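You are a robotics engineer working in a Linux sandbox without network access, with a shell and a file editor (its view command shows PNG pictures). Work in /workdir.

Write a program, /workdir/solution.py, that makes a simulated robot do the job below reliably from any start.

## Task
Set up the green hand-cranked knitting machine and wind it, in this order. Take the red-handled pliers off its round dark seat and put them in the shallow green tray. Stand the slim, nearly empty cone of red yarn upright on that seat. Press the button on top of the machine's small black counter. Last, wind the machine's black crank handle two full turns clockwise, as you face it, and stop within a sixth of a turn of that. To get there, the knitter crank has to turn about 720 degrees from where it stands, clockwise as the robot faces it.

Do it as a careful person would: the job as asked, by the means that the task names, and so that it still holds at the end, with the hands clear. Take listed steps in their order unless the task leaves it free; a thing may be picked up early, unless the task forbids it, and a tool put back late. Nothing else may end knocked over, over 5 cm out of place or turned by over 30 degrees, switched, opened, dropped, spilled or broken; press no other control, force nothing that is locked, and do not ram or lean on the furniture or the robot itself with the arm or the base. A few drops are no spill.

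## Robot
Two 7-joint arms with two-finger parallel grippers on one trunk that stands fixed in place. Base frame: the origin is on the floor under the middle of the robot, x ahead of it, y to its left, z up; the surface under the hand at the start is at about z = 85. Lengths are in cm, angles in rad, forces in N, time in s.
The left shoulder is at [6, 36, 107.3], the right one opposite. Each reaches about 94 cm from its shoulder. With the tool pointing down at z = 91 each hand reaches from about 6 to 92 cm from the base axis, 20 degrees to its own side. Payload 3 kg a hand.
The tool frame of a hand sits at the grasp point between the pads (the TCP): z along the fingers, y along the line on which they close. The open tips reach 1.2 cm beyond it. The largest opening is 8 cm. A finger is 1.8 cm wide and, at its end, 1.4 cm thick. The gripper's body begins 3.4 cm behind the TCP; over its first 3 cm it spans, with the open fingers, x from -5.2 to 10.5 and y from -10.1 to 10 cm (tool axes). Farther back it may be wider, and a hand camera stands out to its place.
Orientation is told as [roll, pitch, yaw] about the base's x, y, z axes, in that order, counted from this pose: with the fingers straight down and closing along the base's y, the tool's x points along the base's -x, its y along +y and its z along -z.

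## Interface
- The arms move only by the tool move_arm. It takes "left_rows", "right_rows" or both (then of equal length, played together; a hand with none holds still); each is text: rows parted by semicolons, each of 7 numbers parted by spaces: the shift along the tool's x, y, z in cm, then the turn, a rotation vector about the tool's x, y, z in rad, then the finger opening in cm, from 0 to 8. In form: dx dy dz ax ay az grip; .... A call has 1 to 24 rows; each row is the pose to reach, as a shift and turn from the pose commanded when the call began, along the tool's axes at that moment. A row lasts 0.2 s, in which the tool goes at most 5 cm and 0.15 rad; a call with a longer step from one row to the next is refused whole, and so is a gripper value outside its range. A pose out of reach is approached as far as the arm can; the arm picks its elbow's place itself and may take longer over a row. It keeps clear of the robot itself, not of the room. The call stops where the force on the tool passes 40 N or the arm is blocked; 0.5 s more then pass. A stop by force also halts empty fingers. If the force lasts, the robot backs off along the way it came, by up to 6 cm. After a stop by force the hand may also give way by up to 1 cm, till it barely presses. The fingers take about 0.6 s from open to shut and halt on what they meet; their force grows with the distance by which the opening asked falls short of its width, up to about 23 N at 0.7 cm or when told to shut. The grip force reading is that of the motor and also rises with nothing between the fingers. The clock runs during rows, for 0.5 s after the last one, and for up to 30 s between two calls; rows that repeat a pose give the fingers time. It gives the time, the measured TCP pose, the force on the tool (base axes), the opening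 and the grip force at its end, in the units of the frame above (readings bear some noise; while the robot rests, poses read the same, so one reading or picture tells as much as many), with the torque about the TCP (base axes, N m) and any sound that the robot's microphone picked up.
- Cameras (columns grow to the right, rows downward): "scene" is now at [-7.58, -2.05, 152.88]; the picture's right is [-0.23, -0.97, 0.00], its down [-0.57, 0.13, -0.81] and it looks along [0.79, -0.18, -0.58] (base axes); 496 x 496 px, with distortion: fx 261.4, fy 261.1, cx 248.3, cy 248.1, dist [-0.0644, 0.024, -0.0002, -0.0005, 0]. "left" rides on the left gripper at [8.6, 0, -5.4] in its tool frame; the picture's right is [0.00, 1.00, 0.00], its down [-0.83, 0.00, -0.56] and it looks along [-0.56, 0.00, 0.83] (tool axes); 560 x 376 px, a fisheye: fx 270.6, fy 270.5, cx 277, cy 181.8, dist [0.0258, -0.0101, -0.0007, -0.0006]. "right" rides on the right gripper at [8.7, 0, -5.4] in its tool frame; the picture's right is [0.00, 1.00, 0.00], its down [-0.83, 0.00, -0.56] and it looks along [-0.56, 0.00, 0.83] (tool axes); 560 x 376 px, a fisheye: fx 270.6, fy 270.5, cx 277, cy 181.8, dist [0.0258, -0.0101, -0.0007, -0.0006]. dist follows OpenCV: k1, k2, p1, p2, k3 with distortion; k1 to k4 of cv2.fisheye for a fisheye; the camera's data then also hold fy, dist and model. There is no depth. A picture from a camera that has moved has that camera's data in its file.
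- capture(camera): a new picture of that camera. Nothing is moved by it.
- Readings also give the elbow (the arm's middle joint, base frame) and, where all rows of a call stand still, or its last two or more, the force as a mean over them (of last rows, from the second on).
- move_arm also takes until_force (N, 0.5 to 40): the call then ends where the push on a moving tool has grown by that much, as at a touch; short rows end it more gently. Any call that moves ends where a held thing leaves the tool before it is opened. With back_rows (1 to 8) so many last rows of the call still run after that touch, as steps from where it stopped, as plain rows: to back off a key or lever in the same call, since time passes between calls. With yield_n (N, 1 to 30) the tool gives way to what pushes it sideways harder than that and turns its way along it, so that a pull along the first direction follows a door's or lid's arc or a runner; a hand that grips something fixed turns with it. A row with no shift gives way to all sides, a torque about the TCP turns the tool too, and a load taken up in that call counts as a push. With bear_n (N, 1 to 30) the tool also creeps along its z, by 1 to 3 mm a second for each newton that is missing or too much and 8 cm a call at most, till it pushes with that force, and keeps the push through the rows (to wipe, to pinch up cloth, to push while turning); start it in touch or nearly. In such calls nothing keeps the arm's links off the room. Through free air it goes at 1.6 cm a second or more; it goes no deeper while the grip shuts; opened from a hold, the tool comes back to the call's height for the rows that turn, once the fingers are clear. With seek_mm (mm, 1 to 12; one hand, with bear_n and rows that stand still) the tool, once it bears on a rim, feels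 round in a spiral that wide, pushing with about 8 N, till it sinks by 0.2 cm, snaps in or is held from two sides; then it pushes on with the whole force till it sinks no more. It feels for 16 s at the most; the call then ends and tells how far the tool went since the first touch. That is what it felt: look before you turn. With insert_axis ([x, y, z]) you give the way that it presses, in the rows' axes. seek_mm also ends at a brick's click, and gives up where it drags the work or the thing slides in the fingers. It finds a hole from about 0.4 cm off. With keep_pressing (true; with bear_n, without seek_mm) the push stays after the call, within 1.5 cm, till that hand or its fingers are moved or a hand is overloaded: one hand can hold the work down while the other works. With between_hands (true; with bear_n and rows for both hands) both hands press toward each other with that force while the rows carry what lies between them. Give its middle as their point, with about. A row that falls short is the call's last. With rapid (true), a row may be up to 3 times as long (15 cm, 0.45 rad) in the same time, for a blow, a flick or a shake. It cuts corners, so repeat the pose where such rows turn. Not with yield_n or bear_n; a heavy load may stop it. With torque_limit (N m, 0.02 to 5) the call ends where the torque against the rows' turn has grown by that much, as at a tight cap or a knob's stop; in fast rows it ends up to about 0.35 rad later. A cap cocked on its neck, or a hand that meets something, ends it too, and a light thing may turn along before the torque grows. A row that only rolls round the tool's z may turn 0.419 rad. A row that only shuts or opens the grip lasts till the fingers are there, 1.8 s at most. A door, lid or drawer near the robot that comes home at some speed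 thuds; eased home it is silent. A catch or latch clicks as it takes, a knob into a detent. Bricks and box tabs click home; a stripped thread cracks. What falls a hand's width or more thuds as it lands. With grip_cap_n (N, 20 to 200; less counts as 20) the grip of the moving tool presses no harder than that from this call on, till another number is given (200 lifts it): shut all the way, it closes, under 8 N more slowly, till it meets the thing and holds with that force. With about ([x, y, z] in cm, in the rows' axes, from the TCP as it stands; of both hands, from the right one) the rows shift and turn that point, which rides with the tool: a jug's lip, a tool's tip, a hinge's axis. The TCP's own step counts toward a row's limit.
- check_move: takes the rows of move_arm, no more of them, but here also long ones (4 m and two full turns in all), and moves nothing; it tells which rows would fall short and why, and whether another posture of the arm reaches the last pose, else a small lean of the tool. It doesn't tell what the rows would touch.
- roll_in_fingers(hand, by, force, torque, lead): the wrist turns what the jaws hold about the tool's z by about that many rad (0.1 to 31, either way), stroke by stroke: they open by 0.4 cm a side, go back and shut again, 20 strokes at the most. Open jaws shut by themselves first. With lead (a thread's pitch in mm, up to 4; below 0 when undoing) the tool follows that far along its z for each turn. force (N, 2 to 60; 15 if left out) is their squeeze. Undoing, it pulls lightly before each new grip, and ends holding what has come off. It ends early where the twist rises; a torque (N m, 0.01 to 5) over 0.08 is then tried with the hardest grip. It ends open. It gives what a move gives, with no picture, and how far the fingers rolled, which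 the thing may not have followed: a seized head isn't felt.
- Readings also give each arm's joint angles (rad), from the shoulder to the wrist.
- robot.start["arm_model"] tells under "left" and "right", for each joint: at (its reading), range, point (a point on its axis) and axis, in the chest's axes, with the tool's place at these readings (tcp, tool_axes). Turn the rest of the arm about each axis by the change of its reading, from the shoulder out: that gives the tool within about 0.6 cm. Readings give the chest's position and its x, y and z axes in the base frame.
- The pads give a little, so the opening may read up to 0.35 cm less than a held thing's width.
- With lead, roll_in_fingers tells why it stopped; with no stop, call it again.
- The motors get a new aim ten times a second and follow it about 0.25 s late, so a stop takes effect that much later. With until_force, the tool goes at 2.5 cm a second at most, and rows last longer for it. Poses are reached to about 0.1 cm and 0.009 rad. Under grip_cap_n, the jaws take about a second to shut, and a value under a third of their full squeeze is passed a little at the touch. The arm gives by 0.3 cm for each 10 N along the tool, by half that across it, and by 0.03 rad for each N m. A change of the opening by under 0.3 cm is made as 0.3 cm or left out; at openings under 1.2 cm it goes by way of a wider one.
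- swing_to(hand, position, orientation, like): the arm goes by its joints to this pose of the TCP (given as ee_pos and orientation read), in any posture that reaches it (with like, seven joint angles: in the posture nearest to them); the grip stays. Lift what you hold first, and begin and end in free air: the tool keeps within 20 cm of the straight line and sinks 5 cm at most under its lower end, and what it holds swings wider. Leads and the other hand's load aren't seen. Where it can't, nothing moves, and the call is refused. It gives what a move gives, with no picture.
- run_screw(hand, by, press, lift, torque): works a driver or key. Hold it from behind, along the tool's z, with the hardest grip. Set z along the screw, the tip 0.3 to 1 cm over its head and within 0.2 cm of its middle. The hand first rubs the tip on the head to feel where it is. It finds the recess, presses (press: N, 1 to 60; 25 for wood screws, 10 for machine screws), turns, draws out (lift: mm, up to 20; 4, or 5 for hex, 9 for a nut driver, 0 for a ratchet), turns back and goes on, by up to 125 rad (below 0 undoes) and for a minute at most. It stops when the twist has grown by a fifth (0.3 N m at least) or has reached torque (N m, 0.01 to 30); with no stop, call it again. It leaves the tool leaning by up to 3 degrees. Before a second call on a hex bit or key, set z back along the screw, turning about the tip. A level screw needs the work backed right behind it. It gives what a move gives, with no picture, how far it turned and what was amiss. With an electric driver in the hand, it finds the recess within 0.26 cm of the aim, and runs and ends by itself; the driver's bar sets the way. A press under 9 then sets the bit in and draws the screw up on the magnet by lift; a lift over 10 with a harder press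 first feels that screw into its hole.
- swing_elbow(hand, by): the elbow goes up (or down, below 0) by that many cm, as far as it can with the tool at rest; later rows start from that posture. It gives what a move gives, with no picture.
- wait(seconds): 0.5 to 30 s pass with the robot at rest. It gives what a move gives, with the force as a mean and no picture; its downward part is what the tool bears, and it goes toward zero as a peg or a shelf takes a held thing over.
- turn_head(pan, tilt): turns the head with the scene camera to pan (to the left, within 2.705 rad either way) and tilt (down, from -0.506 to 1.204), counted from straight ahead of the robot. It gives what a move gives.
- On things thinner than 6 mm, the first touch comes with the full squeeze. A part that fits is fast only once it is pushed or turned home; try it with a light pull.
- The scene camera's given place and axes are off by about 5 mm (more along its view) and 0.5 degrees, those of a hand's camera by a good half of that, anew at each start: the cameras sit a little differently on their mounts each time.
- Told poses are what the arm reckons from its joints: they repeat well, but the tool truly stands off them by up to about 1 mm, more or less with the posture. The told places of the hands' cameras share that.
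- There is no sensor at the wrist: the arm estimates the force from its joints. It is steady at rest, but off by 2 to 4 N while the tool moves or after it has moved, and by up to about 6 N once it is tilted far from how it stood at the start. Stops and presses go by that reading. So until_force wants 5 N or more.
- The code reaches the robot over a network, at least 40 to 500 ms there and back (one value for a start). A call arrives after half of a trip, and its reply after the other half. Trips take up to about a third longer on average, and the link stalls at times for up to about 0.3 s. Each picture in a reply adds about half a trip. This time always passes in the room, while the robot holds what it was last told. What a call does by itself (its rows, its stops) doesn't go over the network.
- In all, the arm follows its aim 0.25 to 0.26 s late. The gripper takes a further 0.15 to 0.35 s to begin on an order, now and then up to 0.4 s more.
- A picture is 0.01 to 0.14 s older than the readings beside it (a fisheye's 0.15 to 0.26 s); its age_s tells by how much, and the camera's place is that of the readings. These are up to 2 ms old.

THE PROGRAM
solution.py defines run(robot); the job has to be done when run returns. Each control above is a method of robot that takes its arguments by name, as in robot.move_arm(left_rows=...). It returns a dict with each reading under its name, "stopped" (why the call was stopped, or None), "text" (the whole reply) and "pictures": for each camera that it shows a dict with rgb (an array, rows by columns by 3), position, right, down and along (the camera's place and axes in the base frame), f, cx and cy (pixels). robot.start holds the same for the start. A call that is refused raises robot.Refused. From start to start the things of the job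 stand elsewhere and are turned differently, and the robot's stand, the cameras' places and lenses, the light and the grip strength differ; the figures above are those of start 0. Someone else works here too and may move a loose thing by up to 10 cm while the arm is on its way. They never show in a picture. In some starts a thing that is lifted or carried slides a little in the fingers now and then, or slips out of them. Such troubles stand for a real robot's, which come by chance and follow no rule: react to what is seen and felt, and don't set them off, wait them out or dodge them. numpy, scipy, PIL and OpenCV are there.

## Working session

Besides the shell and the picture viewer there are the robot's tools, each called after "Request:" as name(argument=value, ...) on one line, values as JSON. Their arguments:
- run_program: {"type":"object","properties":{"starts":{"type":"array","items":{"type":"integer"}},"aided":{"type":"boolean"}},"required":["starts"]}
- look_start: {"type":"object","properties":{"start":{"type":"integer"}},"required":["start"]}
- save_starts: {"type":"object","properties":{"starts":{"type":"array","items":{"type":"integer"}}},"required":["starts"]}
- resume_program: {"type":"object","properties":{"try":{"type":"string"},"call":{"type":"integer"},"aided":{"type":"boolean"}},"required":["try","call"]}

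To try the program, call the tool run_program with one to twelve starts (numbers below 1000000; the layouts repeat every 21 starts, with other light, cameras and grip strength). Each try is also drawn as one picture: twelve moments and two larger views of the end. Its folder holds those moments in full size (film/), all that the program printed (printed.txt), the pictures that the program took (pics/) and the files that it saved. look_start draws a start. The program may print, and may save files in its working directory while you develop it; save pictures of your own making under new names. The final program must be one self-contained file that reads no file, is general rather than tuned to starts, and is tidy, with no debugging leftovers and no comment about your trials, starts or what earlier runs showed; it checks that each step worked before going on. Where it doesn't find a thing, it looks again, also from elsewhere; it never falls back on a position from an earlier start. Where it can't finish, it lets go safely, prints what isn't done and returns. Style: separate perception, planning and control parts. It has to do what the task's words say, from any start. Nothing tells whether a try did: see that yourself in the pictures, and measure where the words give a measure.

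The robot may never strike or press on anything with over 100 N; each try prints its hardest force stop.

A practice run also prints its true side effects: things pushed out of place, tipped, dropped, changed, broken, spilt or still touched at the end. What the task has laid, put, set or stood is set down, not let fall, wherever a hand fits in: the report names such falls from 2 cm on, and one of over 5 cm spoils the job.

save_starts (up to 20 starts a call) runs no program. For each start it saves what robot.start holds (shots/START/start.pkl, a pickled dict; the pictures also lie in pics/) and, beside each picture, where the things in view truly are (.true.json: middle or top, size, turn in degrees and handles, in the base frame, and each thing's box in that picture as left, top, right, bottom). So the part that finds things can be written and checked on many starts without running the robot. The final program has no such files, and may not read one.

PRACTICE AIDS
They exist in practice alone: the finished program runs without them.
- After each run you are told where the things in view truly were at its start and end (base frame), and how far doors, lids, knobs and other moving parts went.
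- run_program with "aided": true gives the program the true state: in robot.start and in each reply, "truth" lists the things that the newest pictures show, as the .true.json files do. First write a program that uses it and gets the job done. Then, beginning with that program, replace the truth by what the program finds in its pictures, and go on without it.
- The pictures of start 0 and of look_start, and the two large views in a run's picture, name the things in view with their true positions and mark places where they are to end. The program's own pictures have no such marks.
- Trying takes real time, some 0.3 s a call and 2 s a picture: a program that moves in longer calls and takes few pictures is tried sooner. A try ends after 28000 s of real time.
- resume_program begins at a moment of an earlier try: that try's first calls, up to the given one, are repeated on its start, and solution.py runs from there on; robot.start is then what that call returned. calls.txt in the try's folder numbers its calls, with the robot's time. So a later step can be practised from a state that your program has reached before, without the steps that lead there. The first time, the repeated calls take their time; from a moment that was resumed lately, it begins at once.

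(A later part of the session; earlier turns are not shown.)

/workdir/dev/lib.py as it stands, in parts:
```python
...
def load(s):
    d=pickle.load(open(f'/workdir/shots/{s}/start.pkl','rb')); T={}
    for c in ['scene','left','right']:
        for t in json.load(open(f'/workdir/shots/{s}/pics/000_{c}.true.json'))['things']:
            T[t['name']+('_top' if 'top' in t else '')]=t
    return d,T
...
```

```bash
cd /workdir && cat src/c_plan.py
```

```text
# =============================================================================
# Planning: arm kinematics, clearances, and the moves of each step
# =============================================================================

@dataclass
class Scene:
    """What is known of the bench."""
    machine: Pose = None
    tray: Pose = None
    cone: Pose = None
    pliers: Pose = None
    winder: np.ndarray = None
    crank: float = 0.0


UPPER_ARM, FOREARM, WRIST = np.array([(8.25, 0, 31.6), (-8.25, 0, 38.4), (-8.8, 0, 20.7)])
PARKED = np.array([-0.55, -0.7, 0.0, 2.2, 0.0, 1.64, 0.0])
JOINT_COST = np.array([1.0, 1.0, 0.8, 0.7, 0.6, 0.5, 0.25])
CAMERA_PLACE = np.array([8.6, 0.0, -5.4])
FINGER_REACH = 1.2

# Spheres that cover the arm, by link and in its axes, and the gripper, in the tool's axes.
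LINK_SPHERES = {
    2: np.vstack([beads((0, 0, 10), (0, 0, 22), 2, 7.0), beads((8.25, -5, 31.6), (8.25, 5, 31.6), 2, 7.0)]),
    3: beads((-8.25, 0, 9), (-8.25, 0, 21), 3, 6.8),
    4: np.vstack([beads((0, y, -11), (0, y, 0), 3, 5.0) for y in (-7.5, 7.5)] + [(0, 0, 0, 6.0)]),
}
HAND_SPHERES = np.vstack(
    [beads((x, -9.2, -4.3), (x, 9.2, -4.3), 9, 0.9) for x in (-1.2, 1.2)]
    + [beads((0, -8, z), (0, 8, z), 6, 2.4) for z in (-6.0, -9.5)]
    + [beads((0, -6.5, -12.3), (0, 6.5, -12.3), 2, 2.6), beads((0, 0, -13), (0, 0, -25), 4, 5.0),
       beads((-4.8, -1.1, -4.9), (-4.8, 1.1, -4.9), 3, 0.6), (-4.0, 0, -6.8, 1.8),
       (9.0, 0, -6.4, 2.1), (5.5, 0, -8.0, 1.6)])


def finger_spheres(gap):
    shape = [(x, y, 0.85, 0.35) for x in (-0.55, 0.55) for y in (0.35, 1.05)]
    shape += [(0, 0.9, -0.6, 0.9), (0, 1.5, -2.4, 1.1)]
    return np.array([(x, side * (gap / 2 + y), z, r) for x, y, z, r in shape for side in (-1, 1)])


def carried(spheres, places, axes):
    """Spheres given in a moving frame, at each of its places and axes."""
    centres = places[..., None, :] + spheres[:, :3] @ np.swapaxes(axes, -1, -2)
    return np.concatenate([centres, np.broadcast_to(spheres[:, 3:], centres.shape[:-1] + (1,))], -1)


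def along(path, spheres):
    return carried(spheres, np.array([pose.p for pose in path]), np.array([pose.R for pose in path]))


def line(start, end, step=2.5, turn_step=0.11):
    """Evenly spaced poses after start, up to end."""
    twist = rotvec(start.R.T @ end.R)
    count = int(max(1, np.ceil(start.distance(end) / step), np.ceil(np.linalg.norm(twist) / turn_step)))
    return [Pose(start.p + t * (end.p - start.p), start.R @ rotation(t * twist))
            for t in np.arange(1, count + 1) / count]


class Arm:
    """Kinematics of one arm; joint angles may come as arrays of postures."""

    def __init__(self, hand, model, chest):
        self.hand, self.sign = hand, np.sign(model["axis"][0][2])
        self.shoulder = np.array(chest) + model["point"][0]
        self.low, self.high = np.array(model["range"]).T

    def links(self, q):
        """Place and axes of each link; the last is the tool."""
        place, axes, links = np.broadcast_to(self.shoulder, q.shape[:-1] + (3,)), np.eye(3), []
        for joint, offset in enumerate((None, None, None, UPPER_ARM, FOREARM, None, WRIST)):
            if offset is not None:
                place = place + axes @ offset
            axes = axes @ (turn(1, q[..., joint]) if joint % 2 else turn(2, self.sign * q[..., joint]))
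            links.append((place, axes))
        return links

    def tool(self, q):
        return Pose(*self.links(q)[-1])

    def spheres(self, q, extra=None):
        """Spheres that cover the arm, and those given in the tool's axes."""
        links = self.links(q)
        parts = [carried(spheres, *links[i]) for i, spheres in LINK_SPHERES.items()]
        return np.concatenate(parts + ([] if extra is None else [carried(extra, *links[-1])]), -2)

    def slack(self, q):
        """How far the nearest joint is from its limit, or the elbow from being stretched."""
        return np.minimum(np.minimum(q - self.low, self.high - q).min(-1), q[..., 3] - 0.5)

    def postures(self, pose, spacing=0.06):
        """All postures that reach a pose, one set for each of a row of angles of the last joint."""
        q7 = np.arange(self.low[6], self.high[6], spacing)
        hand = pose.R @ turn(2, -self.sign * q7)
        reach = pose.p - hand @ WRIST - self.shoulder
        upper, fore = np.linalg.norm(UPPER_ARM), np.linalg.norm(FOREARM)
        bend = ((reach ** 2).sum(1) - upper ** 2 - fore ** 2) / (2 * upper * fore)
        q4 = np.arccos(UPPER_ARM @ FOREARM / upper / fore) + np.arccos(np.clip(bend, -1, 1))
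        in_fore, in_hand = turn(1, -q4) @ UPPER_ARM + FOREARM, np.einsum("nji,nj->ni", hand, reach)
        pitch = in_fore[:, 2] / np.hypot(in_hand[:, 0], in_hand[:, 2])
        found = []
        for wrist, flip in itertools.product((1, -1), repeat=2):
            q6 = wrist * np.arccos(np.clip(pitch, -1, 1)) - np.arctan2(in_hand[:, 0], in_hand[:, 2])
            roll = bearing(in_fore.T) - bearing(np.einsum("nij,nj->in", turn(1, q6), in_hand))
            m = hand @ turn(1, -q6) @ turn(2, -roll) @ turn(1, -q4)
            q = np.column_stack([self.sign * np.arctan2(flip * m[:, 1, 2], flip * m[:, 0, 2]),
                                 flip * np.arccos(np.clip(m[:, 2, 2], -1, 1)),
                                 self.sign * np.arctan2(flip * m[:, 2, 1], -flip * m[:, 2, 0]),
                                 q4, self.sign * roll, q6, q7])
            middle = (self.low + self.high) / 2
            q = wrap(q - middle) + middle
            found.append(q[(np.abs(bend) < 1) & (np.abs(pitch) < 1) & (self.slack(q) > 0.1)])
        return np.vstack(found)

    def follow(self, q, path):
        """The postures through which the arm goes along a path, and for which starts it keeps up."""
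        trail, good = [q], np.ones(len(q), bool)
        for pose in path:
            for _ in range(3):
                links = self.links(q)
                place, axes = links[-1]
                hinges = [m[..., 1] if i % 2 else self.sign * m[..., 2] for i, (_, m) in enumerate(links)]
                hinges, levers = np.stack(hinges, -1), np.stack([place - p for p, _ in links], -1)
                jacobian = np.concatenate([np.cross(hinges, levers, axis=1) / 100, hinges], 1)
                error = np.hstack([(pose.p - place) / 100, np.cross(axes, pose.R[None], axis=1).sum(-1) / 2])
                square = jacobian @ np.swapaxes(jacobian, 1, 2) + 1e-5 * np.eye(6)
                q = q + (np.swapaxes(jacobian, 1, 2) @ np.linalg.solve(square, error[..., None]))[..., 0]
            good &= (np.abs(error).max(1) < 0.003) & (self.slack(q) > 0.08) & (np.abs(q - trail[-1]).max(1) < 0.4)
            trail.append(q)
            if not good.any():
                break
        return np.array(trail), good


@dataclass(frozen=True)
class Cargo:
    """A thing to be carried: its spheres, and how the hand comes at it."""
    name: str
    spheres: np.ndarray
    steepness: float
    heights: tuple

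    def standoff(self, tool, distance=9.0):
        return tool.moved(distance * unit(self.steepness * Z - tool.R[:, 2]))

    def held(self, grip):
        """Its spheres in the tool's axes; grip is the tool's pose in its own."""
        return np.column_stack([grip.local(self.spheres[:, :3]), self.spheres[:, 3]])


PLIERS = Cargo("pliers", np.vstack(
    [beads((0.9, 1.5 * s, 0), (-4, 2.05 * s, 0), 6, 0.78) for s in (-1, 1)]
    + [beads((-5, 2.05 * s, 0), (-8, 2.05 * s, 0), 4, 0.72) for s in (-1, 1)]
    + [beads((2.2, 0.7 * s, 0), (7, 0.65 * s, 0), 7, 0.6) for s in (-1, 1)] + [(8, 0, 0, 0.65)]),
    steepness=1.0, heights=(2.5, 7.0, 20.0))
CONE = Cargo("cone", np.vstack(
    [(0, 0, z, cone_radius(z)) for z in (4, 6.5, 9, 11.5, 13.5)]
    + [np.column_stack([rings([(z, r)], count=10), np.full(10, s)])
       for z, r, s in ((0.8, 2.9, 0.8), (14.8, 1.8, 0.8), (16.9, 1.35, 0.5))]),
    steepness=0.3, heights=(2.5, 4.5, 8.0, 14.0))


class Room:
    """Everything that one arm has to keep clear of, as boxes, upright drums, rods and spheres."""

    def __init__(self, scene, other_arm, without=()):
        m = scene.machine
        self.floor = m.p[2]
        self.boxes = [(m, *PLATE), (m, *GEARBOX),
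                      (m, np.array(COUNTER[0]) - 0.2, np.array(COUNTER[1]) + 0.2),
                      (m, (22, -80, 0), (60, 200, 10)),       # the bench's back rail
                      (m, (-45, 64, 0), (60, 200, 26)),       # the neighbouring workplace
                      (m, (-18, 60, 0), (60, 200, 60))]
        self.drums = [(m((*HEAD_AXIS, 0)), *drum) for drum in HEAD_DRUMS] + [(m.p, 0, SEAT_TOP, SEAT_RADIUS)]
        self.rods = [(m(a), m(b), 1.5) for a, b in zip(MAST, MAST[1:])]
        self.bodies = [other_arm]
        if "button" not in without:
            self.drums.append((m(BUTTON * (1, 1, 0)), 0, BUTTON[2], 1.3))
        if "crank" not in without:
            root = m(handle_point(scene.crank, HANDLE_ROOT))
            self.rods += [(m(handle_point(scene.crank, HANDLE_END + 1)), root, 2.0),
                          (root, m((HANDLE_ROOT, *CRANK_AXIS)), 2.0)]
        if scene.winder is not None:
            self.drums.append((scene.winder, 0, 15, 10.5))
            self.rods.append((scene.winder + 7 * Z, scene.winder + m.R @ (-17, 0, 4), 3.0))
        if scene.tray is not None:
            (a, b), (c, d) = np.array(TRAY_INNER) - 0.1, np.array(TRAY_OUTER) + 0.2
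            self.boxes += [(scene.tray, (*low, 0), (*high, TRAY_RIM)) for low, high in
                           (((a, -d), (c, d)), ((-c, -d), (-a, d)), ((-c, b), (c, d)), ((-c, -d), (c, -b)))]
        for cargo in (PLIERS, CONE):
            pose = getattr(scene, cargo.name)
            if pose is not None and cargo.name not in without:
                self.bodies.append(carried(cargo.spheres, pose.p, pose.R))

    def clearance(self, spheres):
        """The smallest gap between each set of spheres and the room."""
        shape, points = spheres.shape[:-1], spheres[..., :3].reshape(-1, 3)
        gap = points[:, 2] - self.floor

        def outside(*excess):
            return np.sqrt(sum(np.maximum(e, 0) ** 2 for e in excess)) + np.minimum(np.maximum.reduce(excess), 0)

        for pose, low, high in self.boxes:
            local = pose.local(points)
            gap = np.minimum(gap, outside(*np.maximum(low - local, local - high).T))
        for foot, low, high, radius in self.drums:
            x, y, z = (points - foot).T
            gap = np.minimum(gap, outside(np.hypot(x, y) - radius, np.maximum(low - z, z - high)))
        for a, b, radius in self.rods:
            t = np.clip((points - a) @ (b - a) / ((b - a) @ (b - a)), 0, 1)
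            gap = np.minimum(gap, np.linalg.norm(points - a - t[:, None] * (b - a), axis=1) - radius)
        for body in self.bodies:
            near = (np.abs(points - body[:, :3].mean(0)) < np.ptp(body[:, :3], axis=0) + 16).all(1)
            if near.any():
                gap[near] = np.minimum(gap[near], (cdist(points[near], body[:, :3]) - body[:, 3]).min(1))
        return (gap.reshape(shape) - spheres[..., 3]).min(-1)


class Planner:
    """Plans for one arm, from the posture it is in."""

    def __init__(self, arm, posture, scene, other_arm):
        self.arm, self.posture, self.scene, self.other_arm = arm, posture, scene, other_arm
        self.hand = arm.hand

    def room(self, *without):
        return Room(self.scene, self.other_arm, without)

    def outward(self, point):
        return bearing(point - self.arm.shoulder)

    def self_clearance(self, q):
        """Gap between the wrist or hand and the robot's own arm base, upper arm and head post."""
        links = self.arm.links(q)
        ends = carried(np.array([(0, 0, -4, 11), (0, 0, -22, 10)]), *links[-1])
        base = np.hypot(*np.moveaxis(ends[..., :2] - self.arm.shoulder[:2], -1, 0))
        base = np.hypot(base, np.maximum(ends[..., 2] - self.arm.shoulder[2], 0)) - 12
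        upper = np.linalg.norm(ends[..., :3] - (links[2][0] + 16 * links[2][1][..., 2])[..., None, :], axis=-1) - 9
        limbs = self.arm.spheres(q, HAND_SPHERES[-12:])
        post = np.hypot(limbs[..., 0] + 8, limbs[..., 1]) - limbs[..., 3] - 10
        return np.minimum((np.minimum(base, upper) - ends[..., 3]).min(-1), post.min(-1))

    def best_start(self, room, path, starts=None):
        """Cost and posture in which to begin a path so that the arm can follow it freely, or None."""
        if starts is None:
            starts = self.arm.postures(path[0])
            if not len(starts) or not len(self.arm.postures(path[-1])):
                return None
            starts = starts[room.clearance(self.arm.spheres(starts)) > 2]
            starts = starts[np.argsort(self.posture_cost(starts))[:60]]
            starts = starts[::max(1, len(starts) // 20)]
        if not len(starts):
            return None
        trail, good = self.arm.follow(starts, path)
        if not good.any():
            return None
        trail = trail[::-2][::-1, good]
        gap = np.minimum(room.clearance(self.arm.spheres(trail)), self.self_clearance(trail) + 2).min(0)
        cost = (self.posture_cost(starts[good]) + 0.3 * np.maximum(7 - gap, 0)
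                + 4 * np.maximum(0.4 - self.arm.slack(trail).min(0), 0))
        cost[gap < 2] = np.inf
        return (cost.min(), starts[good][cost.argmin()]) if np.isfinite(cost.min()) else None

    def posture_cost(self, q):
        """Low for postures near the present one with the elbow up."""
        elbow = self.arm.links(q)[3][0][..., 2] - self.arm.shoulder[2]
        return (0.25 * np.abs(q - self.posture) @ JOINT_COST + 0.03 * np.maximum(15 - elbow, 0)
                + 0.3 * np.maximum(np.abs(q[..., [0, 2, 4]]) - 1.3, 0).sum(-1))

    def hand_fits(self, room, path, gap, body=0.3, fingers=0.05):
        return (room.clearance(along(path, HAND_SPHERES)).min() > body
                and room.clearance(along(path, finger_spheres(gap))).min() > fingers)

    def swing(self, goal, gap, load=None, without=()):
        """Postures that lead to a goal by straight joint moves through free air, or None."""
        room, start = self.room(*without), self.posture
        extra = np.vstack([HAND_SPHERES, finger_spheres(gap)] + ([] if load is None else [load]))

        def margin(q):
            return np.minimum(room.clearance(self.arm.spheres(q, extra)), self.self_clearance(q) + 4)

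        ends = np.array([start, goal])
        at_ends = np.minimum(margin(ends), 4) - 0.5

        def free(a, b):
            q = np.linspace(a, b, int(np.abs(b - a).max() / 0.04) + 2)
            away = np.abs(q[:, None] - ends).max(-1)
            return (margin(q) > np.minimum((at_ends + 6 * away).min(1), 3.5)).all()

        random = np.random.default_rng(0)
        options = [[]]
        for count, spread in ((1, 0.2), (1, 0.5), (2, 0.3), (2, 0.8)):
            batch = []
            for _ in range(60):
                shares = np.sort(random.random(count))[:, None]
                vias = start + shares * (goal - start) + random.normal(0, spread, (count, 7))
                vias[:, 1] -= random.random(count) * 0.9 * np.sign(vias[:, 1] + 0.8)
                batch.append(list(np.clip(vias, self.arm.low + 0.15, self.arm.high - 0.15)))
            options += sorted(batch, key=lambda v: (np.abs(np.diff([start, *v, goal], axis=0)) @ JOINT_COST).sum())
        for vias in options:
            stops = [start, *vias, goal]
            if (margin(np.array(stops))[1:-1] > 4).all() and all(free(a, b) for a, b in zip(stops, stops[1:])):
                return stops[1:]
        return None

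    def viewpoints(self, target, distance):
        """(cost, posture) pairs from which the hand's camera has a free view of a point, best first."""
        room, found = self.room(), []
        for side, slant, over in itertools.product((0, -0.6, 0.6, -1.3, 1.3), (0.2, 0.45, 0.7, 0.95), (True, False)):
            sight = turn(2, self.outward(target) + side) @ turn(1, -slant) @ -Z
            axes = aimed(self.outward(target) + side, slant + (0.72 if over else -0.72), over)
            eye = target - distance * sight
            pose = Pose(eye - axes @ CAMERA_PLACE, axes)
            if (self.hand_fits(room, [pose], 8, 5, 5)
                    and room.clearance(beads(eye, target - 11 * sight, 8, 3.5)) > 0
                    and (start := self.best_start(room, [pose]))):
                found.append((start[0] + 1.5 * slant + 0.4 * abs(side), start[1]))
        return sorted(found, key=lambda option: option[0])

    def visit(self, cargo, tool, gap, room):
        """Cost and posture for coming at a tool pose from its standoff, or None."""
        path = [cargo.standoff(tool), *line(cargo.standoff(tool), tool, 1.5)]
        if not len(self.arm.postures(tool)) or not self.hand_fits(room, path, gap):
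            return None
        return self.best_start(room, path)

    def carries(self, cargo, grip, start, end, gap):
        """Ways to carry a thing from one tool pose to another, low and short ones first.

        Each is three legs: up, across, down.
        """
        room = self.room(cargo.name)
        load = np.vstack([cargo.held(grip), finger_spheres(gap)])
        up_from, up_to = (pose.R @ grip.R.T @ Z for pose in (start, end))
        righting = unit(np.cross(up_from, up_to)) * np.arccos(np.clip(up_from @ up_to, -1, 1))
        spin = rotvec(end.R @ (rotation(righting) @ start.R).T)[2]
        middle = (start.p + end.p) / 2
        inward = unit((self.arm.shoulder - middle) * (1, 1, 0))
        vias = [middle] + [middle + reach * turn(2, angle) @ inward
                           for reach in (8, 16, 26) for angle in np.arange(0, 6.2, np.pi / 4)]
        options = []
        for height, via, angle in itertools.product(cargo.heights, vias, (spin, spin - np.copysign(2 * np.pi, spin))):
            length = np.linalg.norm(via - start.p) + np.linalg.norm(end.p - via)
            options.append((length + 2 * height + 10 * abs(angle), height, via, angle, length))
        for _, height, via, angle, length in sorted(options, key=lambda option: option[0]):
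            if abs(angle) > 4.4:
                continue
            count = int(max(length / 2.0, (abs(angle) + np.linalg.norm(righting)) / 0.09)) + 2
            shares = np.linspace(0, 1, count)
            axes = turn(2, shares * angle) @ rotation(shares[:, None] * righting) @ start.R
            bend = (0, np.clip(np.linalg.norm(via - start.p) / max(length, 1e-3), 0.01, 0.99), 1)
            places = np.column_stack([np.interp(shares, bend, c) for c in zip(start.p, via, end.p)])
            hanging = carried(load, np.zeros((count, 3)), axes)
            places[:, 2] = room.floor + SEAT_TOP + height - (hanging[..., 2] - hanging[..., 3]).min(1)
            if (room.clearance(carried(load, places, axes)).min() < 1.0
                    or room.clearance(carried(HAND_SPHERES, places, axes)).min() < 1.5):
                continue
            across = [Pose(p, R) for p, R in zip(places, axes)]
            up, down = line(start, across[0], 1.5), line(across[-1], end, 1.5)
            if room.clearance(along(up + down, HAND_SPHERES)).min() > 0.2:
                yield up, across[1:], down

    def landings(self, cargo, grip, goals, gap):
        """The tool poses at which this grip can set a thing down at one of its goals, with costs."""
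        room = self.room(cargo.name)
        for cost, goal in goals:
            if visit := self.visit(cargo, goal * grip, gap, room):
                yield cost + visit[0], goal * grip

    def transfer(self, cargo, grips, goals):
        """The best pick from which the thing can be brought to a goal: (cost, grip, posture), or None."""
        pose, room, free_room = getattr(self.scene, cargo.name), self.room(), self.room(cargo.name)
        picks = []
        for cost, grip, gap in grips:
            if visit := self.visit(cargo, pose * grip, 8, room):
                picks.append((cost + visit[0], grip, gap, visit[1]))
        by_swing, tries = None, 0
        for cost, grip, gap, posture in sorted(picks, key=lambda pick: pick[0]):
            tool = pose * grip
            approach = [cargo.standoff(tool), *line(cargo.standoff(tool), tool)]
            ends = sorted(self.landings(cargo, grip, goals, gap), key=lambda end: end[0] + 0.3 * tool.angle(end[1]))
            if ends and by_swing is None:
                by_swing = cost + ends[0][0] + 5, grip, posture
            for end_cost, end in ends[:4]:
                for up, across, down in itertools.islice(self.carries(cargo, grip, tool, end, gap), 0, 12, 4):
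                    if start := self.best_start(free_room, approach + up + across + down):
                        return cost + end_cost, grip, start[1]
                    tries += 1
            if tries > 40:
                break
        return by_swing

    def delivery(self, cargo, grip, start, goals, gap):
        """The way from the present pose to a goal with the thing in hand, as its three legs, or None."""
        room = self.room(cargo.name)
        ends = sorted(self.landings(cargo, grip, goals, gap), key=lambda end: end[0] + 0.3 * start.angle(end[1]))
        for _, end in ends[:8]:
            for up, across, down in itertools.islice(self.carries(cargo, grip, start, end, gap), 16):
                if self.best_start(room, up + across + down, self.posture[None]):
                    return up, across, down
        return None

    def drag(self):
        """Pinch the pliers' head and slide them nearer: (cost, posture, pinch, slide path), or None."""
        pliers, room, free_room = self.scene.pliers, self.room(), self.room("pliers")
        head, level = pliers(5 * X), pliers.p[2] - PLIERS_RISE
        out, options = self.outward(head), []
        for skew, half_turn, pitch, roll, over in itertools.product(
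                np.radians([0, -15, 15, -30, 30, -42, 42, -50, 50]), (0, np.pi),
                np.radians([15, 25, 35, 42, 48]), np.radians([0, -5, 5]), (True, False)):
            heading = pliers.yaw + skew + half_turn
            if abs(wrap(heading - out)) > 1.2:
                continue
            axes = turn(2, heading) @ turn(0, roll) @ aimed(0, pitch, over)
            pinch = resting(axes, head, level, 7.0)
            if len(self.arm.postures(pinch)):
                options.append((2 * abs(skew) + pitch + 4 * abs(roll), skew, heading, pinch))
        for cost, skew, heading, pinch in sorted(options, key=lambda option: option[0]):
            gripped = Pose.flat(*head, pliers.yaw + skew) * Pose(-5 * X)
            load = PLIERS.held(gripped.inverse() * pinch)
            approach = [PLIERS.standoff(pinch), *line(PLIERS.standoff(pinch), pinch, 1.0)]
            if (not self.hand_fits(room, approach, 7.0)
                    or (cdist(load[:, :3], HAND_SPHERES[:, :3]) - load[:, 3:] - HAND_SPHERES[:, 3]).min() < 0.15):
                continue
            for swerve, pull in itertools.product((0, 0.5, -0.5), (8, 5)):
                square = turn(2, np.clip(wrap(out - heading), -0.6, 0.6))
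                slide = line(pinch, Pose(pinch.p - pull * turn(2, out + swerve) @ X, square @ pinch.R), 1.0, 0.06)
                if (self.hand_fits(free_room, slide, 7.0)
                        and free_room.clearance(along(slide, load + (0, 0, 0, 0.5)) + (0, 0, 1.5, 0)).min() > 0.3
                        and (start := self.best_start(free_room, approach + slide))):
                    return cost + start[0], start[1], pinch, slide
        return None

    def press(self, button):
        """The shut fingers over the button: (cost, posture, pose with their tip on it), or None."""
        room, options = self.room("button"), []
        for heading, pitch, over in itertools.product(np.arange(-3, 3.2, 0.5), (0, 0.15, 0.3, 0.45), (True, False)):
            axes = aimed(self.outward(button) + heading, pitch, over)
            low_edge = -np.sign(axes[2, 0]) * min(4 * pitch, 0.7)
            tool = Pose(button - axes @ (low_edge, 0, FINGER_REACH), axes)
            path = [tool.moved(9 * Z), *line(tool.moved(9 * Z), tool)]
            spare = room.clearance(along(path, HAND_SPHERES)).min()
            if spare > 1.5 and (start := self.best_start(room, path)):
                options.append((start[0] + 4 * pitch + 0.5 * max(3.5 - spare, 0), start[1], tool))
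        return min(options, key=lambda option: option[0], default=None)

    def winding(self, angle, goal):
        """How to hold the hand for winding from one angle to another: (cost, posture, fork), or None."""
        room, options = self.room("crank"), []
        for droop, swivel in itertools.product((0.35, 0.5, 0.2), (0, -0.25, 0.25)):
            fork = Fork(self.scene.machine, droop, swivel)
            path = [fork.waiting(angle), *line(fork.waiting(angle), fork.at(angle, angle))]
            for stroke_start, stroke_end in fork.strokes(angle, goal):
                path += fork.reset(path[-1], stroke_start) + fork.stroke(stroke_start, stroke_end)
            path += line(path[-1], fork.waiting(goal))
            if self.hand_fits(room, path, Fork.GAP, 1.5, 1.5) and (start := self.best_start(room, path)):
                options.append((start[0] + 3 * abs(droop - 0.3) + 3 * abs(swivel), start[1], fork))
                if options[-1][0] < 2.5:
                    break
        return min(options, key=lambda option: option[0], default=None)


class Fork:
    """The open fingers round the crank's handle.

    The handle does not spin on its pin, so it is held loosely and the hand rolls with it, a pad
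    always pushing square on. Twice a turn, with the handle at one side, the hand rolls back.
    """
    GAP, DEPTH, LEAD = 5.6, 1.6, 0.15

    def __init__(self, machine, droop, swivel):
        self.machine, self.axes = machine, aimed(swivel, np.pi / 2 - droop, True)

    def at(self, angle, stroke_angle):
        """The tool centred on the handle's place at an angle, rolled as in the stroke that holds another."""
        roll = angle - np.pi * np.round(stroke_angle / np.pi)
        return self.machine * Pose(handle_point(angle, HANDLE_END + self.DEPTH), self.axes @ turn(2, roll))

    def waiting(self, angle):
        return self.at(angle, angle).moved(self.machine.R @ (-9, 0, 2))

    def strokes(self, angle, goal):
        sides = np.pi * (np.arange(np.floor(angle / np.pi), goal / np.pi + 1) + 0.5)
        stops = [angle, *sides[(sides > angle + 0.4) & (sides < goal - 0.4)], goal]
        return list(zip(stops, stops[1:]))

    def stroke(self, start, end):
        """Push the handle from one angle to another, then centre the fingers on it again."""
        angles = np.linspace(start, end + self.LEAD, int((end + self.LEAD - start) / 0.11) + 2)
        return [self.at(a, (start + end) / 2) for a in (*angles[1:], end + self.LEAD, end + self.LEAD / 2, end)]

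    def reset(self, tool, angle):
        """Roll back round the resting handle, by way of the camera being on top."""
        upright_hand = self.at(angle, angle).p, self.machine.R @ self.axes
        ready = self.at(angle, angle + 0.45)
        if tool.angle(ready) < 1.5:
            return line(tool, ready)
        return line(tool, Pose(*upright_hand), turn_step=0.13) + line(Pose(*upright_hand), ready, turn_step=0.13)


def aimed(heading, tilt, camera_over):
    """Tool axes tilted from straight down toward a heading, the fingers closing level."""
    return turn(2, heading) @ turn(1, -tilt) @ FINGERS_DOWN @ turn(2, np.pi * camera_over)


def resting(axes, point, level, gap):
    """The tool pose whose fingertips stand about a point, just above a surface."""
    tips = carried(finger_spheres(gap), np.zeros(3), axes)
    x, y, _ = point - 0.7 * axes[:, 2]
    return Pose((x, y, level + 0.2 - (tips[:, 2] - tips[:, 3]).min()), axes)


def pliers_grips():
    """(cost, tool pose in the pliers' axes, opening to let go) across both handles near the balance point."""
    for pitch, roll, over in itertools.product(np.radians(np.arange(-36, 37, 6)), np.radians([0, -4, 4, -8, 8]), (0, 1)):
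        axes = turn(0, roll) @ aimed(0, pitch, over)
        yield 2.5 * abs(pitch) + 8 * abs(roll), resting(axes, 0.2 * X, -PLIERS_RISE, 8.0), 6.2


def pliers_goals(scene):
    """(cost, pose) of the pliers on the tray's floor; the more room round them, the cheaper."""
    goals = []
    for yaw, half_turn in itertools.product(np.radians([0, -12, 12, -22, 22]), (0, np.pi)):
        spheres = carried(PLIERS.spheres, np.zeros(3), turn(2, yaw + half_turn))
        low, high = (spheres[:, :2] - spheres[:, 3:]).min(0), (spheres[:, :2] + spheres[:, 3:]).max(0)
        spare = (TRAY_INNER - (high - low) / 2).min()
        pose = Pose.flat(*(-(low + high) / 2), TRAY_FLOOR + PLIERS_RISE, yaw + half_turn)
        goals.append((3 * (1.5 - spare), scene.tray * pose))
    return goals


def cone_grips():
    """(cost, tool pose in the cone's axes, opening to let go) on the upper yarn, as deep as the hand allows."""
    for (tilt, depth), heading in itertools.product(((1.45, 5.0), (1.3, 4.0), (1.1, 2.9), (0.85, 2.1), (1.66, 5.0)),
                                                    np.arange(0, 6.2, np.pi / 8)):
        yield 0.6 * (5 - depth) + 2 * max(tilt - 1.5, 0), Pose((CONE_HEIGHT - depth) * Z, aimed(heading, tilt, True)), 8.0


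def cone_goals(scene):
    return [(0.0, scene.machine * Pose.flat(0, 0, SEAT_TOP, yaw)) for yaw in np.arange(0, 6.2, np.pi / 12)]
```

```bash
cd /workdir && cat dev/lib.py dev/ctl.py dev/pl1.py dev/tile.py dev/crop.py
```

```text
import glob,pickle,json,sys,time
import numpy as np
np.set_printoptions(precision=2,suppress=True,linewidth=200)
for _f in sorted(glob.glob('/workdir/src/*.py')): exec(compile(open(_f).read(),_f,'exec'))
def load(s):
    d=pickle.load(open(f'/workdir/shots/{s}/start.pkl','rb')); T={}
    for c in ['scene','left','right']:
        for t in json.load(open(f'/workdir/shots/{s}/pics/000_{c}.true.json'))['things']:
            T[t['name']+('_top' if 'top' in t else '')]=t
    return d,T
def tool_of(d,h): return Pose(d[h+'_ee_pos'],Rotation.from_euler('xyz',d[h+'_orientation']).as_matrix()@FINGERS_DOWN)
def views(d): return {c:View(p,None if c=='scene' else tool_of(d,c)) for c,p in d['pictures'].items()}
def true_poses(T):
    m=Pose([*T['knitter supply seat_top']['top'][:2],85]); t=T['passed sample tray_top']; tray=Pose.flat(*t['top'][:2],85,np.radians(t['yaw']))
    c=Pose([*T['nearly empty cone']['centre'][:2],85]); p=T['pliers']; pl=Pose.flat(*p['centre'],np.radians(p['yaw']))*Pose([0,.75,0])
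    return m,tray,c,pl
def picview(f,gap=8.0):
    p=json.load(open(f.replace('.png','.json'))); p['rgb']=cv2.imread(f)[:,:,::-1].copy(); v=View(p)
    if v.fisheye:
        Rc=axes_from(np.array([-.563,0,.8265]),Y); R=v.camera.R@Rc.T; v.tool=Pose(v.camera.p-R@[8.6,0,-5.4],R); v.gap=gap
    return v
def overlay(w,parts):
    im=w.rgb[:,:,::-1].copy(); im[~w.seen]//=2; L=w.paint(parts); e=(L!=np.roll(L,1,0))|(L!=np.roll(L,1,1)); im[e]=(0,255,255); return cv2.resize(im,(330,330))
def setup(s):
    d,T=load(s); m,tray,c,pl=true_poses(T); pl.p[2]=87.9
    sc=Scene(m,tray,c,pl,m((-13,50.5,0)),0.0); arms={h:Arm(h,d['arm_model'][h],d['chest position']) for h in HANDS}
    P={h:Planner(arms[h],PARKED.copy(),sc,arms[o].spheres(PARKED,HAND_SPHERES)) for h,o in (HANDS,HANDS[::-1])}
    return sc,P
def desc(t): return f'tilt {np.degrees(np.arccos(-t.R[2,2])):.0f} hd {np.degrees(bearing(t.R[:,2])):.0f} side {np.degrees(np.arcsin(t.R[2,1])):.0f}'
import time
class Ctl:
    def __init__(s,robot):
        s.r=robot; s.st=robot.start; s.grip={h:min(8,max(0,robot.start[h+'_finger_gap'])) for h in('left','right')}; s.kin={h:Kin(h) for h in('left','right')}
    def pose(s,h): return np.array(s.st[h+'_ee_pos']),rpy2R(s.st[h+'_orientation'])
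    def q(s,h): return np.array(s.st[h+'_joint angles'])
    def log(s,h,tag=''):
        t=s.st; print(tag,'t',t['time'],'p',t[h+'_ee_pos'],'o',t[h+'_orientation'],'F',t[h+'_wrist_force'],'T',t[h+'_torque'],'gap',t[h+'_finger_gap'],t[h+'_finger_force'],'q',t[h+'_joint angles'],'stop',t['stopped'],list(t.get('pictures',{})))
    def rows(s,h,poses,grip):
        p0,R0=s.pose(h)
        return ';'.join(' '.join('%.4f'%v for v in [*(R0.T@(p-p0)),*Rot.from_matrix(R0.T@R).as_rotvec(),grip]) for p,R in poses)
    def play(s,h,poses,grip=None,**kw):
        if grip is not None: s.grip[h]=grip
        for i in range(0,len(poses),24):
            s.st=s.r.move_arm(**{h+'_rows':s.rows(h,poses[i:i+24],s.grip[h])},**kw)
            if s.st['stopped']: break
        return s.st
    def line(s,h,p,R=None,step=3,astep=0.12,grip=None,**kw):
        p0,R0=s.pose(h); R=R0 if R is None else R; p=np.array(p,float)
        w=Rot.from_matrix(R0.T@R).as_rotvec(); n=int(max(1,np.ceil(np.linalg.norm(p-p0)/step),np.ceil(np.linalg.norm(w)/astep)))
        return s.play(h,[(p0+(p-p0)*i/n,R0@Rot.from_rotvec(w*i/n).as_matrix()) for i in range(1,n+1)],grip,**kw)
    def setgrip(s,h,g,**kw): return s.play(h,[s.pose(h)],g,**kw)
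    def swing(s,h,p,R,like=None):
        kw={} if like is None else dict(like=[float(x) for x in like])
        s.st=s.r.swing_to(hand=h,position=[float(x) for x in p],orientation=[float(x) for x in R2rpy(R)],**kw); return s.st
    def cap(s,c):
        t=s.r.capture(camera=c); return t
def truth(st):
    return {t['name']+('_top' if 'top' in t else ''):t for t in st['truth']}
exec(open('dev/lib.py').read())
for s in map(int,sys.argv[1:]) if len(sys.argv)>1 else range(21):
    sc,P=setup(s)
    for h,p in P.items():
        t0=time.time(); o=f'{s} {h[0]}: '
        r=p.transfer(PLIERS,list(pliers_grips()),pliers_goals(sc))
        if r: o+=f'PL {r[0]:.1f} {desc(sc.pliers*r[1])}'
        else:
            r=p.drag(); o+='PL none' if r is None else f'DRAG {r[0]:.1f} {desc(r[2])}'
        o+=f' ({time.time()-t0:.1f}s)'; t0=time.time(); pl=sc.pliers; sc.pliers=pliers_goals(sc)[0][1]
        r=p.transfer(CONE,list(cone_grips()),cone_goals(sc)); o+=' | CONE '+(f'{r[0]:.1f} {desc(sc.cone*r[1])}' if r else 'none')+f' ({time.time()-t0:.1f}s)'; t0=time.time()
        c=sc.cone; sc.cone=cone_goals(sc)[0][1]
        r=p.press(sc.machine(BUTTON)); o+=' | BTN '+(f'{r[0]:.1f} {desc(r[2])}' if r else 'none')+f' ({time.time()-t0:.1f}s)'; t0=time.time()
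        r=p.winding(0,4*np.pi); o+=' | CR '+(f'{r[0]:.1f} {desc(r[2].at(0,0))}' if r else 'none')+f' ({time.time()-t0:.1f}s)'
        sc.pliers,sc.cone=pl,c; print(o,flush=True)
import sys,cv2,numpy as np
o,cols,sc=sys.argv[1],int(sys.argv[2]),float(sys.argv[3]); ims=[]
for f in sys.argv[4:]:
    im=cv2.resize(cv2.imread(f),None,fx=sc,fy=sc,interpolation=cv2.INTER_CUBIC if sc>1 else cv2.INTER_AREA); cv2.putText(im,f.split('/')[-1][:-4],(4,14),0,0.5,(0,255,255),1); ims.append(im)
H=max(i.shape[0] for i in ims);W=max(i.shape[1] for i in ims)
ims=[np.pad(i,((0,H-i.shape[0]),(0,W-i.shape[1]),(0,0))) for i in ims]
while len(ims)%cols: ims.append(ims[0]*0)
cv2.imwrite(o,np.vstack([np.hstack(ims[i:i+cols]) for i in range(0,len(ims),cols)]))
import sys,cv2
f,x0,y0,x1,y1,s,o=sys.argv[1:8]
im=cv2.imread(f)[int(y0):int(y1),int(x0):int(x1)]
cv2.imwrite(o,cv2.resize(im,None,fx=float(s),fy=float(s),interpolation=cv2.INTER_CUBIC))
```

View /workdir/start0/pics/000_scene.png

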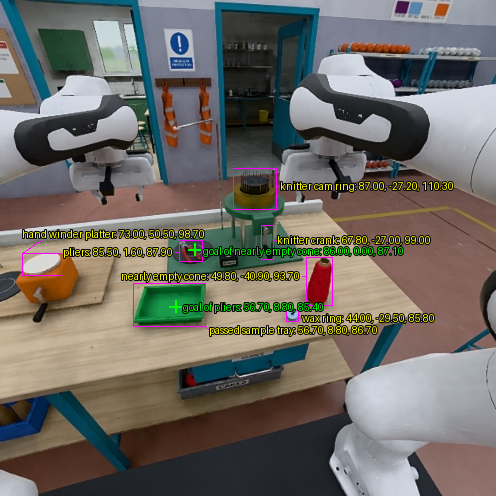

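View /workdir/start0/pics/000_left.png

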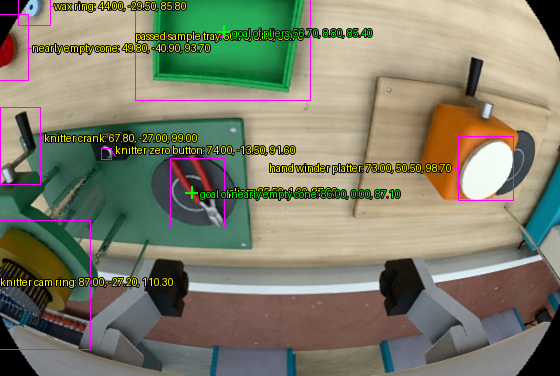

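```bash
cd /workdir && python dev/pl1.py 2>&1 | tail -50; cat shots/0/pics/000_scene.true.json | python -c "
import json,sys
d=json.load(sys.stdin)
for t in d['things']: print(t)
print([k for k in d if k!='things'])"
```

```text
0 l: PL 5.0 tilt 30 hd 19 side 0 (0.4s) | CONE 2.8 tilt 83 hd -90 side 0 (0.4s) | BTN 2.9 tilt 26 hd -65 side 0 (0.1s) | CR 2.7 tilt 70 hd -14 side 0 (0.7s)
0 r: PL 5.7 tilt 30 hd 19 side 0 (0.4s) | CONE 2.1 tilt 83 hd -90 side 0 (3.1s) | BTN 3.2 tilt 26 hd -68 side 0 (0.1s) | CR 2.4 tilt 70 hd -14 side 0 (0.2s)
1 l: DRAG 3.4 tilt 35 hd 5 side 5 (0.2s) | CONE 2.1 tilt 83 hd -113 side 0 (0.6s) | BTN 2.8 tilt 26 hd -57 side 0 (0.1s) | CR 1.5 tilt 70 hd 0 side 0 (0.2s)
1 r: PL none (0.2s) | CONE none (0.9s) | BTN none (0.1s) | CR 2.3 tilt 70 hd 0 side 0 (0.2s)
2 l: PL 3.7 tilt 6 hd -63 side -0 (0.7s) | CONE 1.7 tilt 83 hd -90 side 0 (0.6s) | BTN 1.9 tilt 0 hd 0 side 0 (0.1s) | CR 1.4 tilt 70 hd 0 side 0 (0.2s)
2 r: PL none (0.1s) | CONE none (0.6s) | BTN none (0.1s) | CR 1.4 tilt 70 hd 0 side 0 (0.1s)
3 l: DRAG 6.4 tilt 48 hd -40 side 0 (0.2s) | CONE 2.1 tilt 83 hd -113 side 0 (0.5s) | BTN 2.8 tilt 26 hd -75 side 0 (0.1s) | CR 1.5 tilt 70 hd 0 side 0 (0.2s)
3 r: PL none (0.1s) | CONE none (0.8s) | BTN none (0.1s) | CR 1.5 tilt 70 hd 0 side 0 (0.1s)
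4 l: DRAG 3.2 tilt 35 hd -89 side 0 (0.2s) | CONE 3.0 tilt 83 hd -90 side 0 (0.4s) | BTN 3.4 tilt 26 hd -48 side 0 (0.1s) | CR none (0.2s)
4 r: PL 4.0 tilt 0 hd 0 side 0 (0.8s) | CONE 1.9 tilt 83 hd -113 side 0 (3.5s) | BTN 2.4 tilt 0 hd 0 side 0 (0.1s) | CR none (0.3s)
5 l: DRAG 5.9 tilt 42 hd -91 side -5 (0.2s) | CONE 2.1 tilt 83 hd -90 side 0 (0.6s) | BTN 2.8 tilt 26 hd -70 side 0 (0.1s) | CR 3.7 tilt 79 hd -14 side 0 (0.6s)
5 r: PL 6.4 tilt 13 hd 35 side -4 (0.5s) | CONE 2.3 tilt 83 hd -45 side 0 (0.5s) | BTN 3.0 tilt 17 hd -70 side 0 (0.1s) | CR 3.4 tilt 70 hd -14 side 0 (0.5s)
6 l: PL 4.4 tilt 12 hd -75 side -0 (0.6s) | CONE 2.0 tilt 83 hd -113 side 0 (0.6s) | BTN 2.7 tilt 17 hd -67 side 0 (0.1s) | CR 1.8 tilt 70 hd 0 side 0 (0.2s)
6 r: PL 6.0 tilt 8 hd 15 side 8 (0.5s) | CONE 2.4 tilt 83 hd -45 side 0 (0.4s) | BTN 3.1 tilt 17 hd -66 side 0 (0.1s) | CR 2.6 tilt 70 hd -14 side 0 (0.6s)
7 l: PL none (0.2s) | CONE 4.7 tilt 83 hd -90 side 0 (0.5s) | BTN none (0.1s) | CR none (0.2s)
7 r: PL 4.7 tilt 6 hd -93 side 0 (0.8s) | CONE 2.0 tilt 83 hd -67 side 0 (0.6s) | BTN 2.9 tilt 9 hd -55 side 0 (0.1s) | CR 3.4 tilt 70 hd 14 side 0 (0.4s)
8 l: PL none (0.1s) | CONE 5.4 tilt 83 hd -113 side 0 (0.6s) | BTN none (0.1s) | CR none (0.2s)
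8 r: PL 3.6 tilt 0 hd 0 side 0 (1.0s) | CONE 2.0 tilt 83 hd -67 side 0 (1.1s) | BTN 2.9 tilt 9 hd -55 side 0 (0.1s) | CR 3.4 tilt 70 hd 14 side 0 (0.4s)
9 l: PL 5.4 tilt 4 hd -19 side 4 (0.7s) | CONE 1.6 tilt 83 hd -135 side 0 (0.8s) | BTN 2.4 tilt 9 hd -66 side 0 (0.1s) | CR 1.7 tilt 70 hd 0 side 0 (0.2s)
9 r: PL none (0.4s) | CONE 2.8 tilt 83 hd -67 side 0 (1.5s) | BTN 3.1 tilt 17 hd -61 side 0 (0.1s) | CR 2.8 tilt 70 hd -14 side 0 (0.7s)
10 l: PL 4.7 tilt 7 hd -56 side 4 (0.6s) | CONE 1.9 tilt 83 hd -113 side 0 (0.6s) | BTN 2.5 tilt 9 hd -64 side 0 (0.1s) | CR 1.7 tilt 70 hd 0 side 0 (0.2s)
10 r: DRAG 5.1 tilt 25 hd 49 side -5 (0.3s) | CONE 2.4 tilt 83 hd -67 side 0 (0.6s) | BTN 3.1 tilt 26 hd -62 side 0 (0.1s) | CR 2.4 tilt 70 hd -14 side 0 (0.3s)
11 l: PL 4.7 tilt 8 hd -0 side 8 (0.5s) | CONE 1.7 tilt 83 hd -90 side 0 (0.6s) | BTN 1.9 tilt 0 hd 0 side 0 (0.1s) | CR 1.4 tilt 70 hd 0 side 0 (0.2s)
11 r: PL none (0.1s) | CONE none (0.6s) | BTN none (0.1s) | CR 1.4 tilt 70 hd 0 side 0 (0.1s)
12 l: PL 4.4 tilt 12 hd -15 side -0 (0.6s) | CONE 1.9 tilt 83 hd -113 side 0 (0.6s) | BTN 2.7 tilt 17 hd -67 side 0 (0.1s) | CR 1.7 tilt 70 hd 0 side 0 (0.2s)
12 r: PL 5.5 tilt 12 hd -15 side -0 (0.6s) | CONE 2.5 tilt 83 hd -67 side 0 (0.5s) | BTN 3.1 tilt 17 hd -66 side 0 (0.1s) | CR 2.6 tilt 70 hd -14 side 0 (0.6s)
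13 l: PL 3.9 tilt 6 hd -88 side 0 (0.7s) | CONE 1.8 tilt 83 hd -113 side 0 (0.6s) | BTN 2.4 tilt 9 hd -61 side 0 (0.1s) | CR 1.5 tilt 70 hd 0 side 0 (0.2s)
13 r: PL none (0.2s) | CONE 2.5 tilt 83 hd -67 side 0 (0.6s) | BTN 3.3 tilt 26 hd -59 side 0 (0.1s) | CR 2.3 tilt 70 hd 0 side 0 (0.1s)
14 l: PL 5.0 tilt 8 hd -27 side 8 (0.3s) | CONE 1.9 tilt 83 hd -113 side 0 (0.6s) | BTN 2.7 tilt 17 hd -67 side 0 (0.1s) | CR 1.8 tilt 70 hd 0 side 0 (0.2s)
14 r: PL 6.5 tilt 14 hd 30 side -8 (0.4s) | CONE 2.4 tilt 83 hd -45 side 0 (0.5s) | BTN 3.1 tilt 17 hd -66 side 0 (0.1s) | CR 2.6 tilt 70 hd -14 side 0 (0.6s)
15 l: PL 4.0 tilt 7 hd -56 side 4 (0.5s) | CONE 2.2 tilt 83 hd -90 side 0 (0.5s) | BTN 2.5 tilt 9 hd -64 side 0 (0.1s) | CR 1.7 tilt 70 hd 0 side 0 (0.2s)
15 r: DRAG 5.0 tilt 25 hd 49 side -5 (0.3s) | CONE 2.2 tilt 83 hd -67 side 0 (1.3s) | BTN 3.1 tilt 26 hd -62 side 0 (0.1s) | CR 2.4 tilt 70 hd -14 side 0 (0.3s)
16 l: DRAG 4.1 tilt 42 hd -75 side 0 (0.2s) | CONE 2.2 tilt 83 hd -113 side 0 (0.5s) | BTN 4.4 tilt 26 hd -39 side 0 (0.1s) | CR none (0.3s)
16 r: DRAG 5.1 tilt 25 hd 49 side -5 (0.2s) | CONE 2.2 tilt 83 hd -45 side 0 (0.6s) | BTN 3.1 tilt 26 hd -72 side 0 (0.1s) | CR 3.1 tilt 70 hd -14 side 0 (0.5s)
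17 l: PL 4.0 tilt 0 hd 0 side 0 (0.8s) | CONE 1.8 tilt 83 hd -113 side 0 (0.6s) | BTN 2.4 tilt 9 hd -66 side 0 (0.1s) | CR 1.7 tilt 70 hd 0 side 0 (0.2s)
17 r: PL 6.4 tilt 30 hd -14 side 0 (0.6s) | CONE 2.2 tilt 83 hd -45 side 0 (0.6s) | BTN 3.2 tilt 17 hd -61 side 0 (0.1s) | CR 2.8 tilt 70 hd -14 side 0 (0.7s)
18 l: PL none (0.2s) | CONE 2.0 tilt 83 hd -113 side 0 (0.6s) | BTN 2.9 tilt 26 hd -65 side 0 (0.1s) | CR 2.7 tilt 70 hd -14 side 0 (0.7s)
18 r: PL none (0.2s) | CONE 2.5 tilt 83 hd -45 side 0 (0.7s) | BTN 3.2 tilt 26 hd -68 side 0 (0.1s) | CR 2.4 tilt 70 hd -14 side 0 (0.2s)
19 l: PL 7.8 tilt 31 hd -5 side 8 (0.2s) | CONE 2.9 tilt 83 hd -90 side 0 (0.4s) | BTN 3.4 tilt 26 hd -48 side 0 (0.1s) | CR none (0.2s)
19 r: PL 4.2 tilt 12 hd 9 side -0 (0.9s) | CONE 1.9 tilt 83 hd -90 side 0 (3.1s) | BTN 2.4 tilt 0 hd 0 side 0 (0.1s) | CR none (0.3s)
20 l: DRAG 5.4 tilt 35 hd -57 side 0 (0.2s) | CONE 2.4 tilt 83 hd -90 side 0 (0.4s) | BTN 2.9 tilt 26 hd -65 side 0 (0.1s) | CR 2.7 tilt 70 hd -14 side 0 (0.7s)
20 r: PL none (0.4s) | CONE 2.5 tilt 83 hd -67 side 0 (0.4s) | BTN 3.2 tilt 26 hd -68 side 0 (0.1s) | CR 2.4 tilt 70 hd -14 side 0 (0.2s)
{'name': 'pliers', 'centre': [85.5, 1.6, 87.9], 'size': [17.3, 4.0, 1.6], 'yaw': 19.0, 'tilt': 1, 'foot_top_z': [86.9, 88.8], 'handles': [[81.5, 1.0, 87.8]], 'box': [179, 240, 202, 261]}
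{'name': 'passed sample tray', 'top': [56.7, 8.8, 85.4], 'size': [18.4, 12.4], 'yaw': 82.0}
{'name': 'nearly empty cone', 'centre': [49.8, -40.9, 93.7], 'size': [7.6, 7.6, 17.4], 'yaw': 80.0, 'tilt': 0, 'foot_top_z': [85.0, 102.4], 'box': [306, 257, 332, 305]}
{'name': 'knitter supply seat', 'top': [86.0, 0.0, 87.1], 'size': [15.8, 15.8], 'yaw': -90.0}
{'name': 'knitter zero button', 'centre': [74.0, -13.5, 91.6], 'handles': [[74.0, -13.5, 92.1]], 'moves': 'slides', 'axis': [0.0, 0.0, -1.0], 'now': -0.0, 'shut_open': [0.0, 0.4]}
{'name': 'knitter crank', 'centre': [67.8, -27.0, 99.0], 'handles': [[65.3, -27.0, 96.5]], 'moves': 'turns', 'axis': [1.0, 0.0, 0.0], 'pivot': [71.8, -27.0, 103.5], 'now': 0.0, 'shut_open': [0.0, 360.0], 'box': [261, 225, 273, 259]}
{'name': 'passed sample tray', 'centre': [56.7, 8.8, 86.7], 'size': [21.6, 15.6, 3.5], 'yaw': 82.0, 'tilt': 0, 'foot_top_z': [85.0, 88.5], 'box': [133, 283, 205, 326]}
{'name': 'wax ring', 'centre': [44.0, -29.5, 85.8], 'size': [3.9, 3.9, 1.6], 'yaw': 90.0, 'tilt': 0, 'foot_top_z': [85.0, 86.6], 'box': [286, 310, 298, 321]}
{'name': 'hand winder platter', 'centre': [73.0, 50.5, 98.7], 'moves': 'turns', 'axis': [0.0, 0.0, 1.0], 'pivot': [73.0, 50.5, 98.5], 'now': 0.0, 'shut_open': [0.0, 360.0], 'box': [22, 253, 61, 275]}
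{'name': 'knitter cam ring', 'centre': [87.0, -27.2, 110.3], 'moves': 'turns', 'axis': [0.0, 0.0, 1.0], 'pivot': [87.0, -27.0, 110.0], 'now': 0.0, 'shut_open': [0.0, 360.0], 'box': [233, 168, 276, 209]}
['time_s']
```

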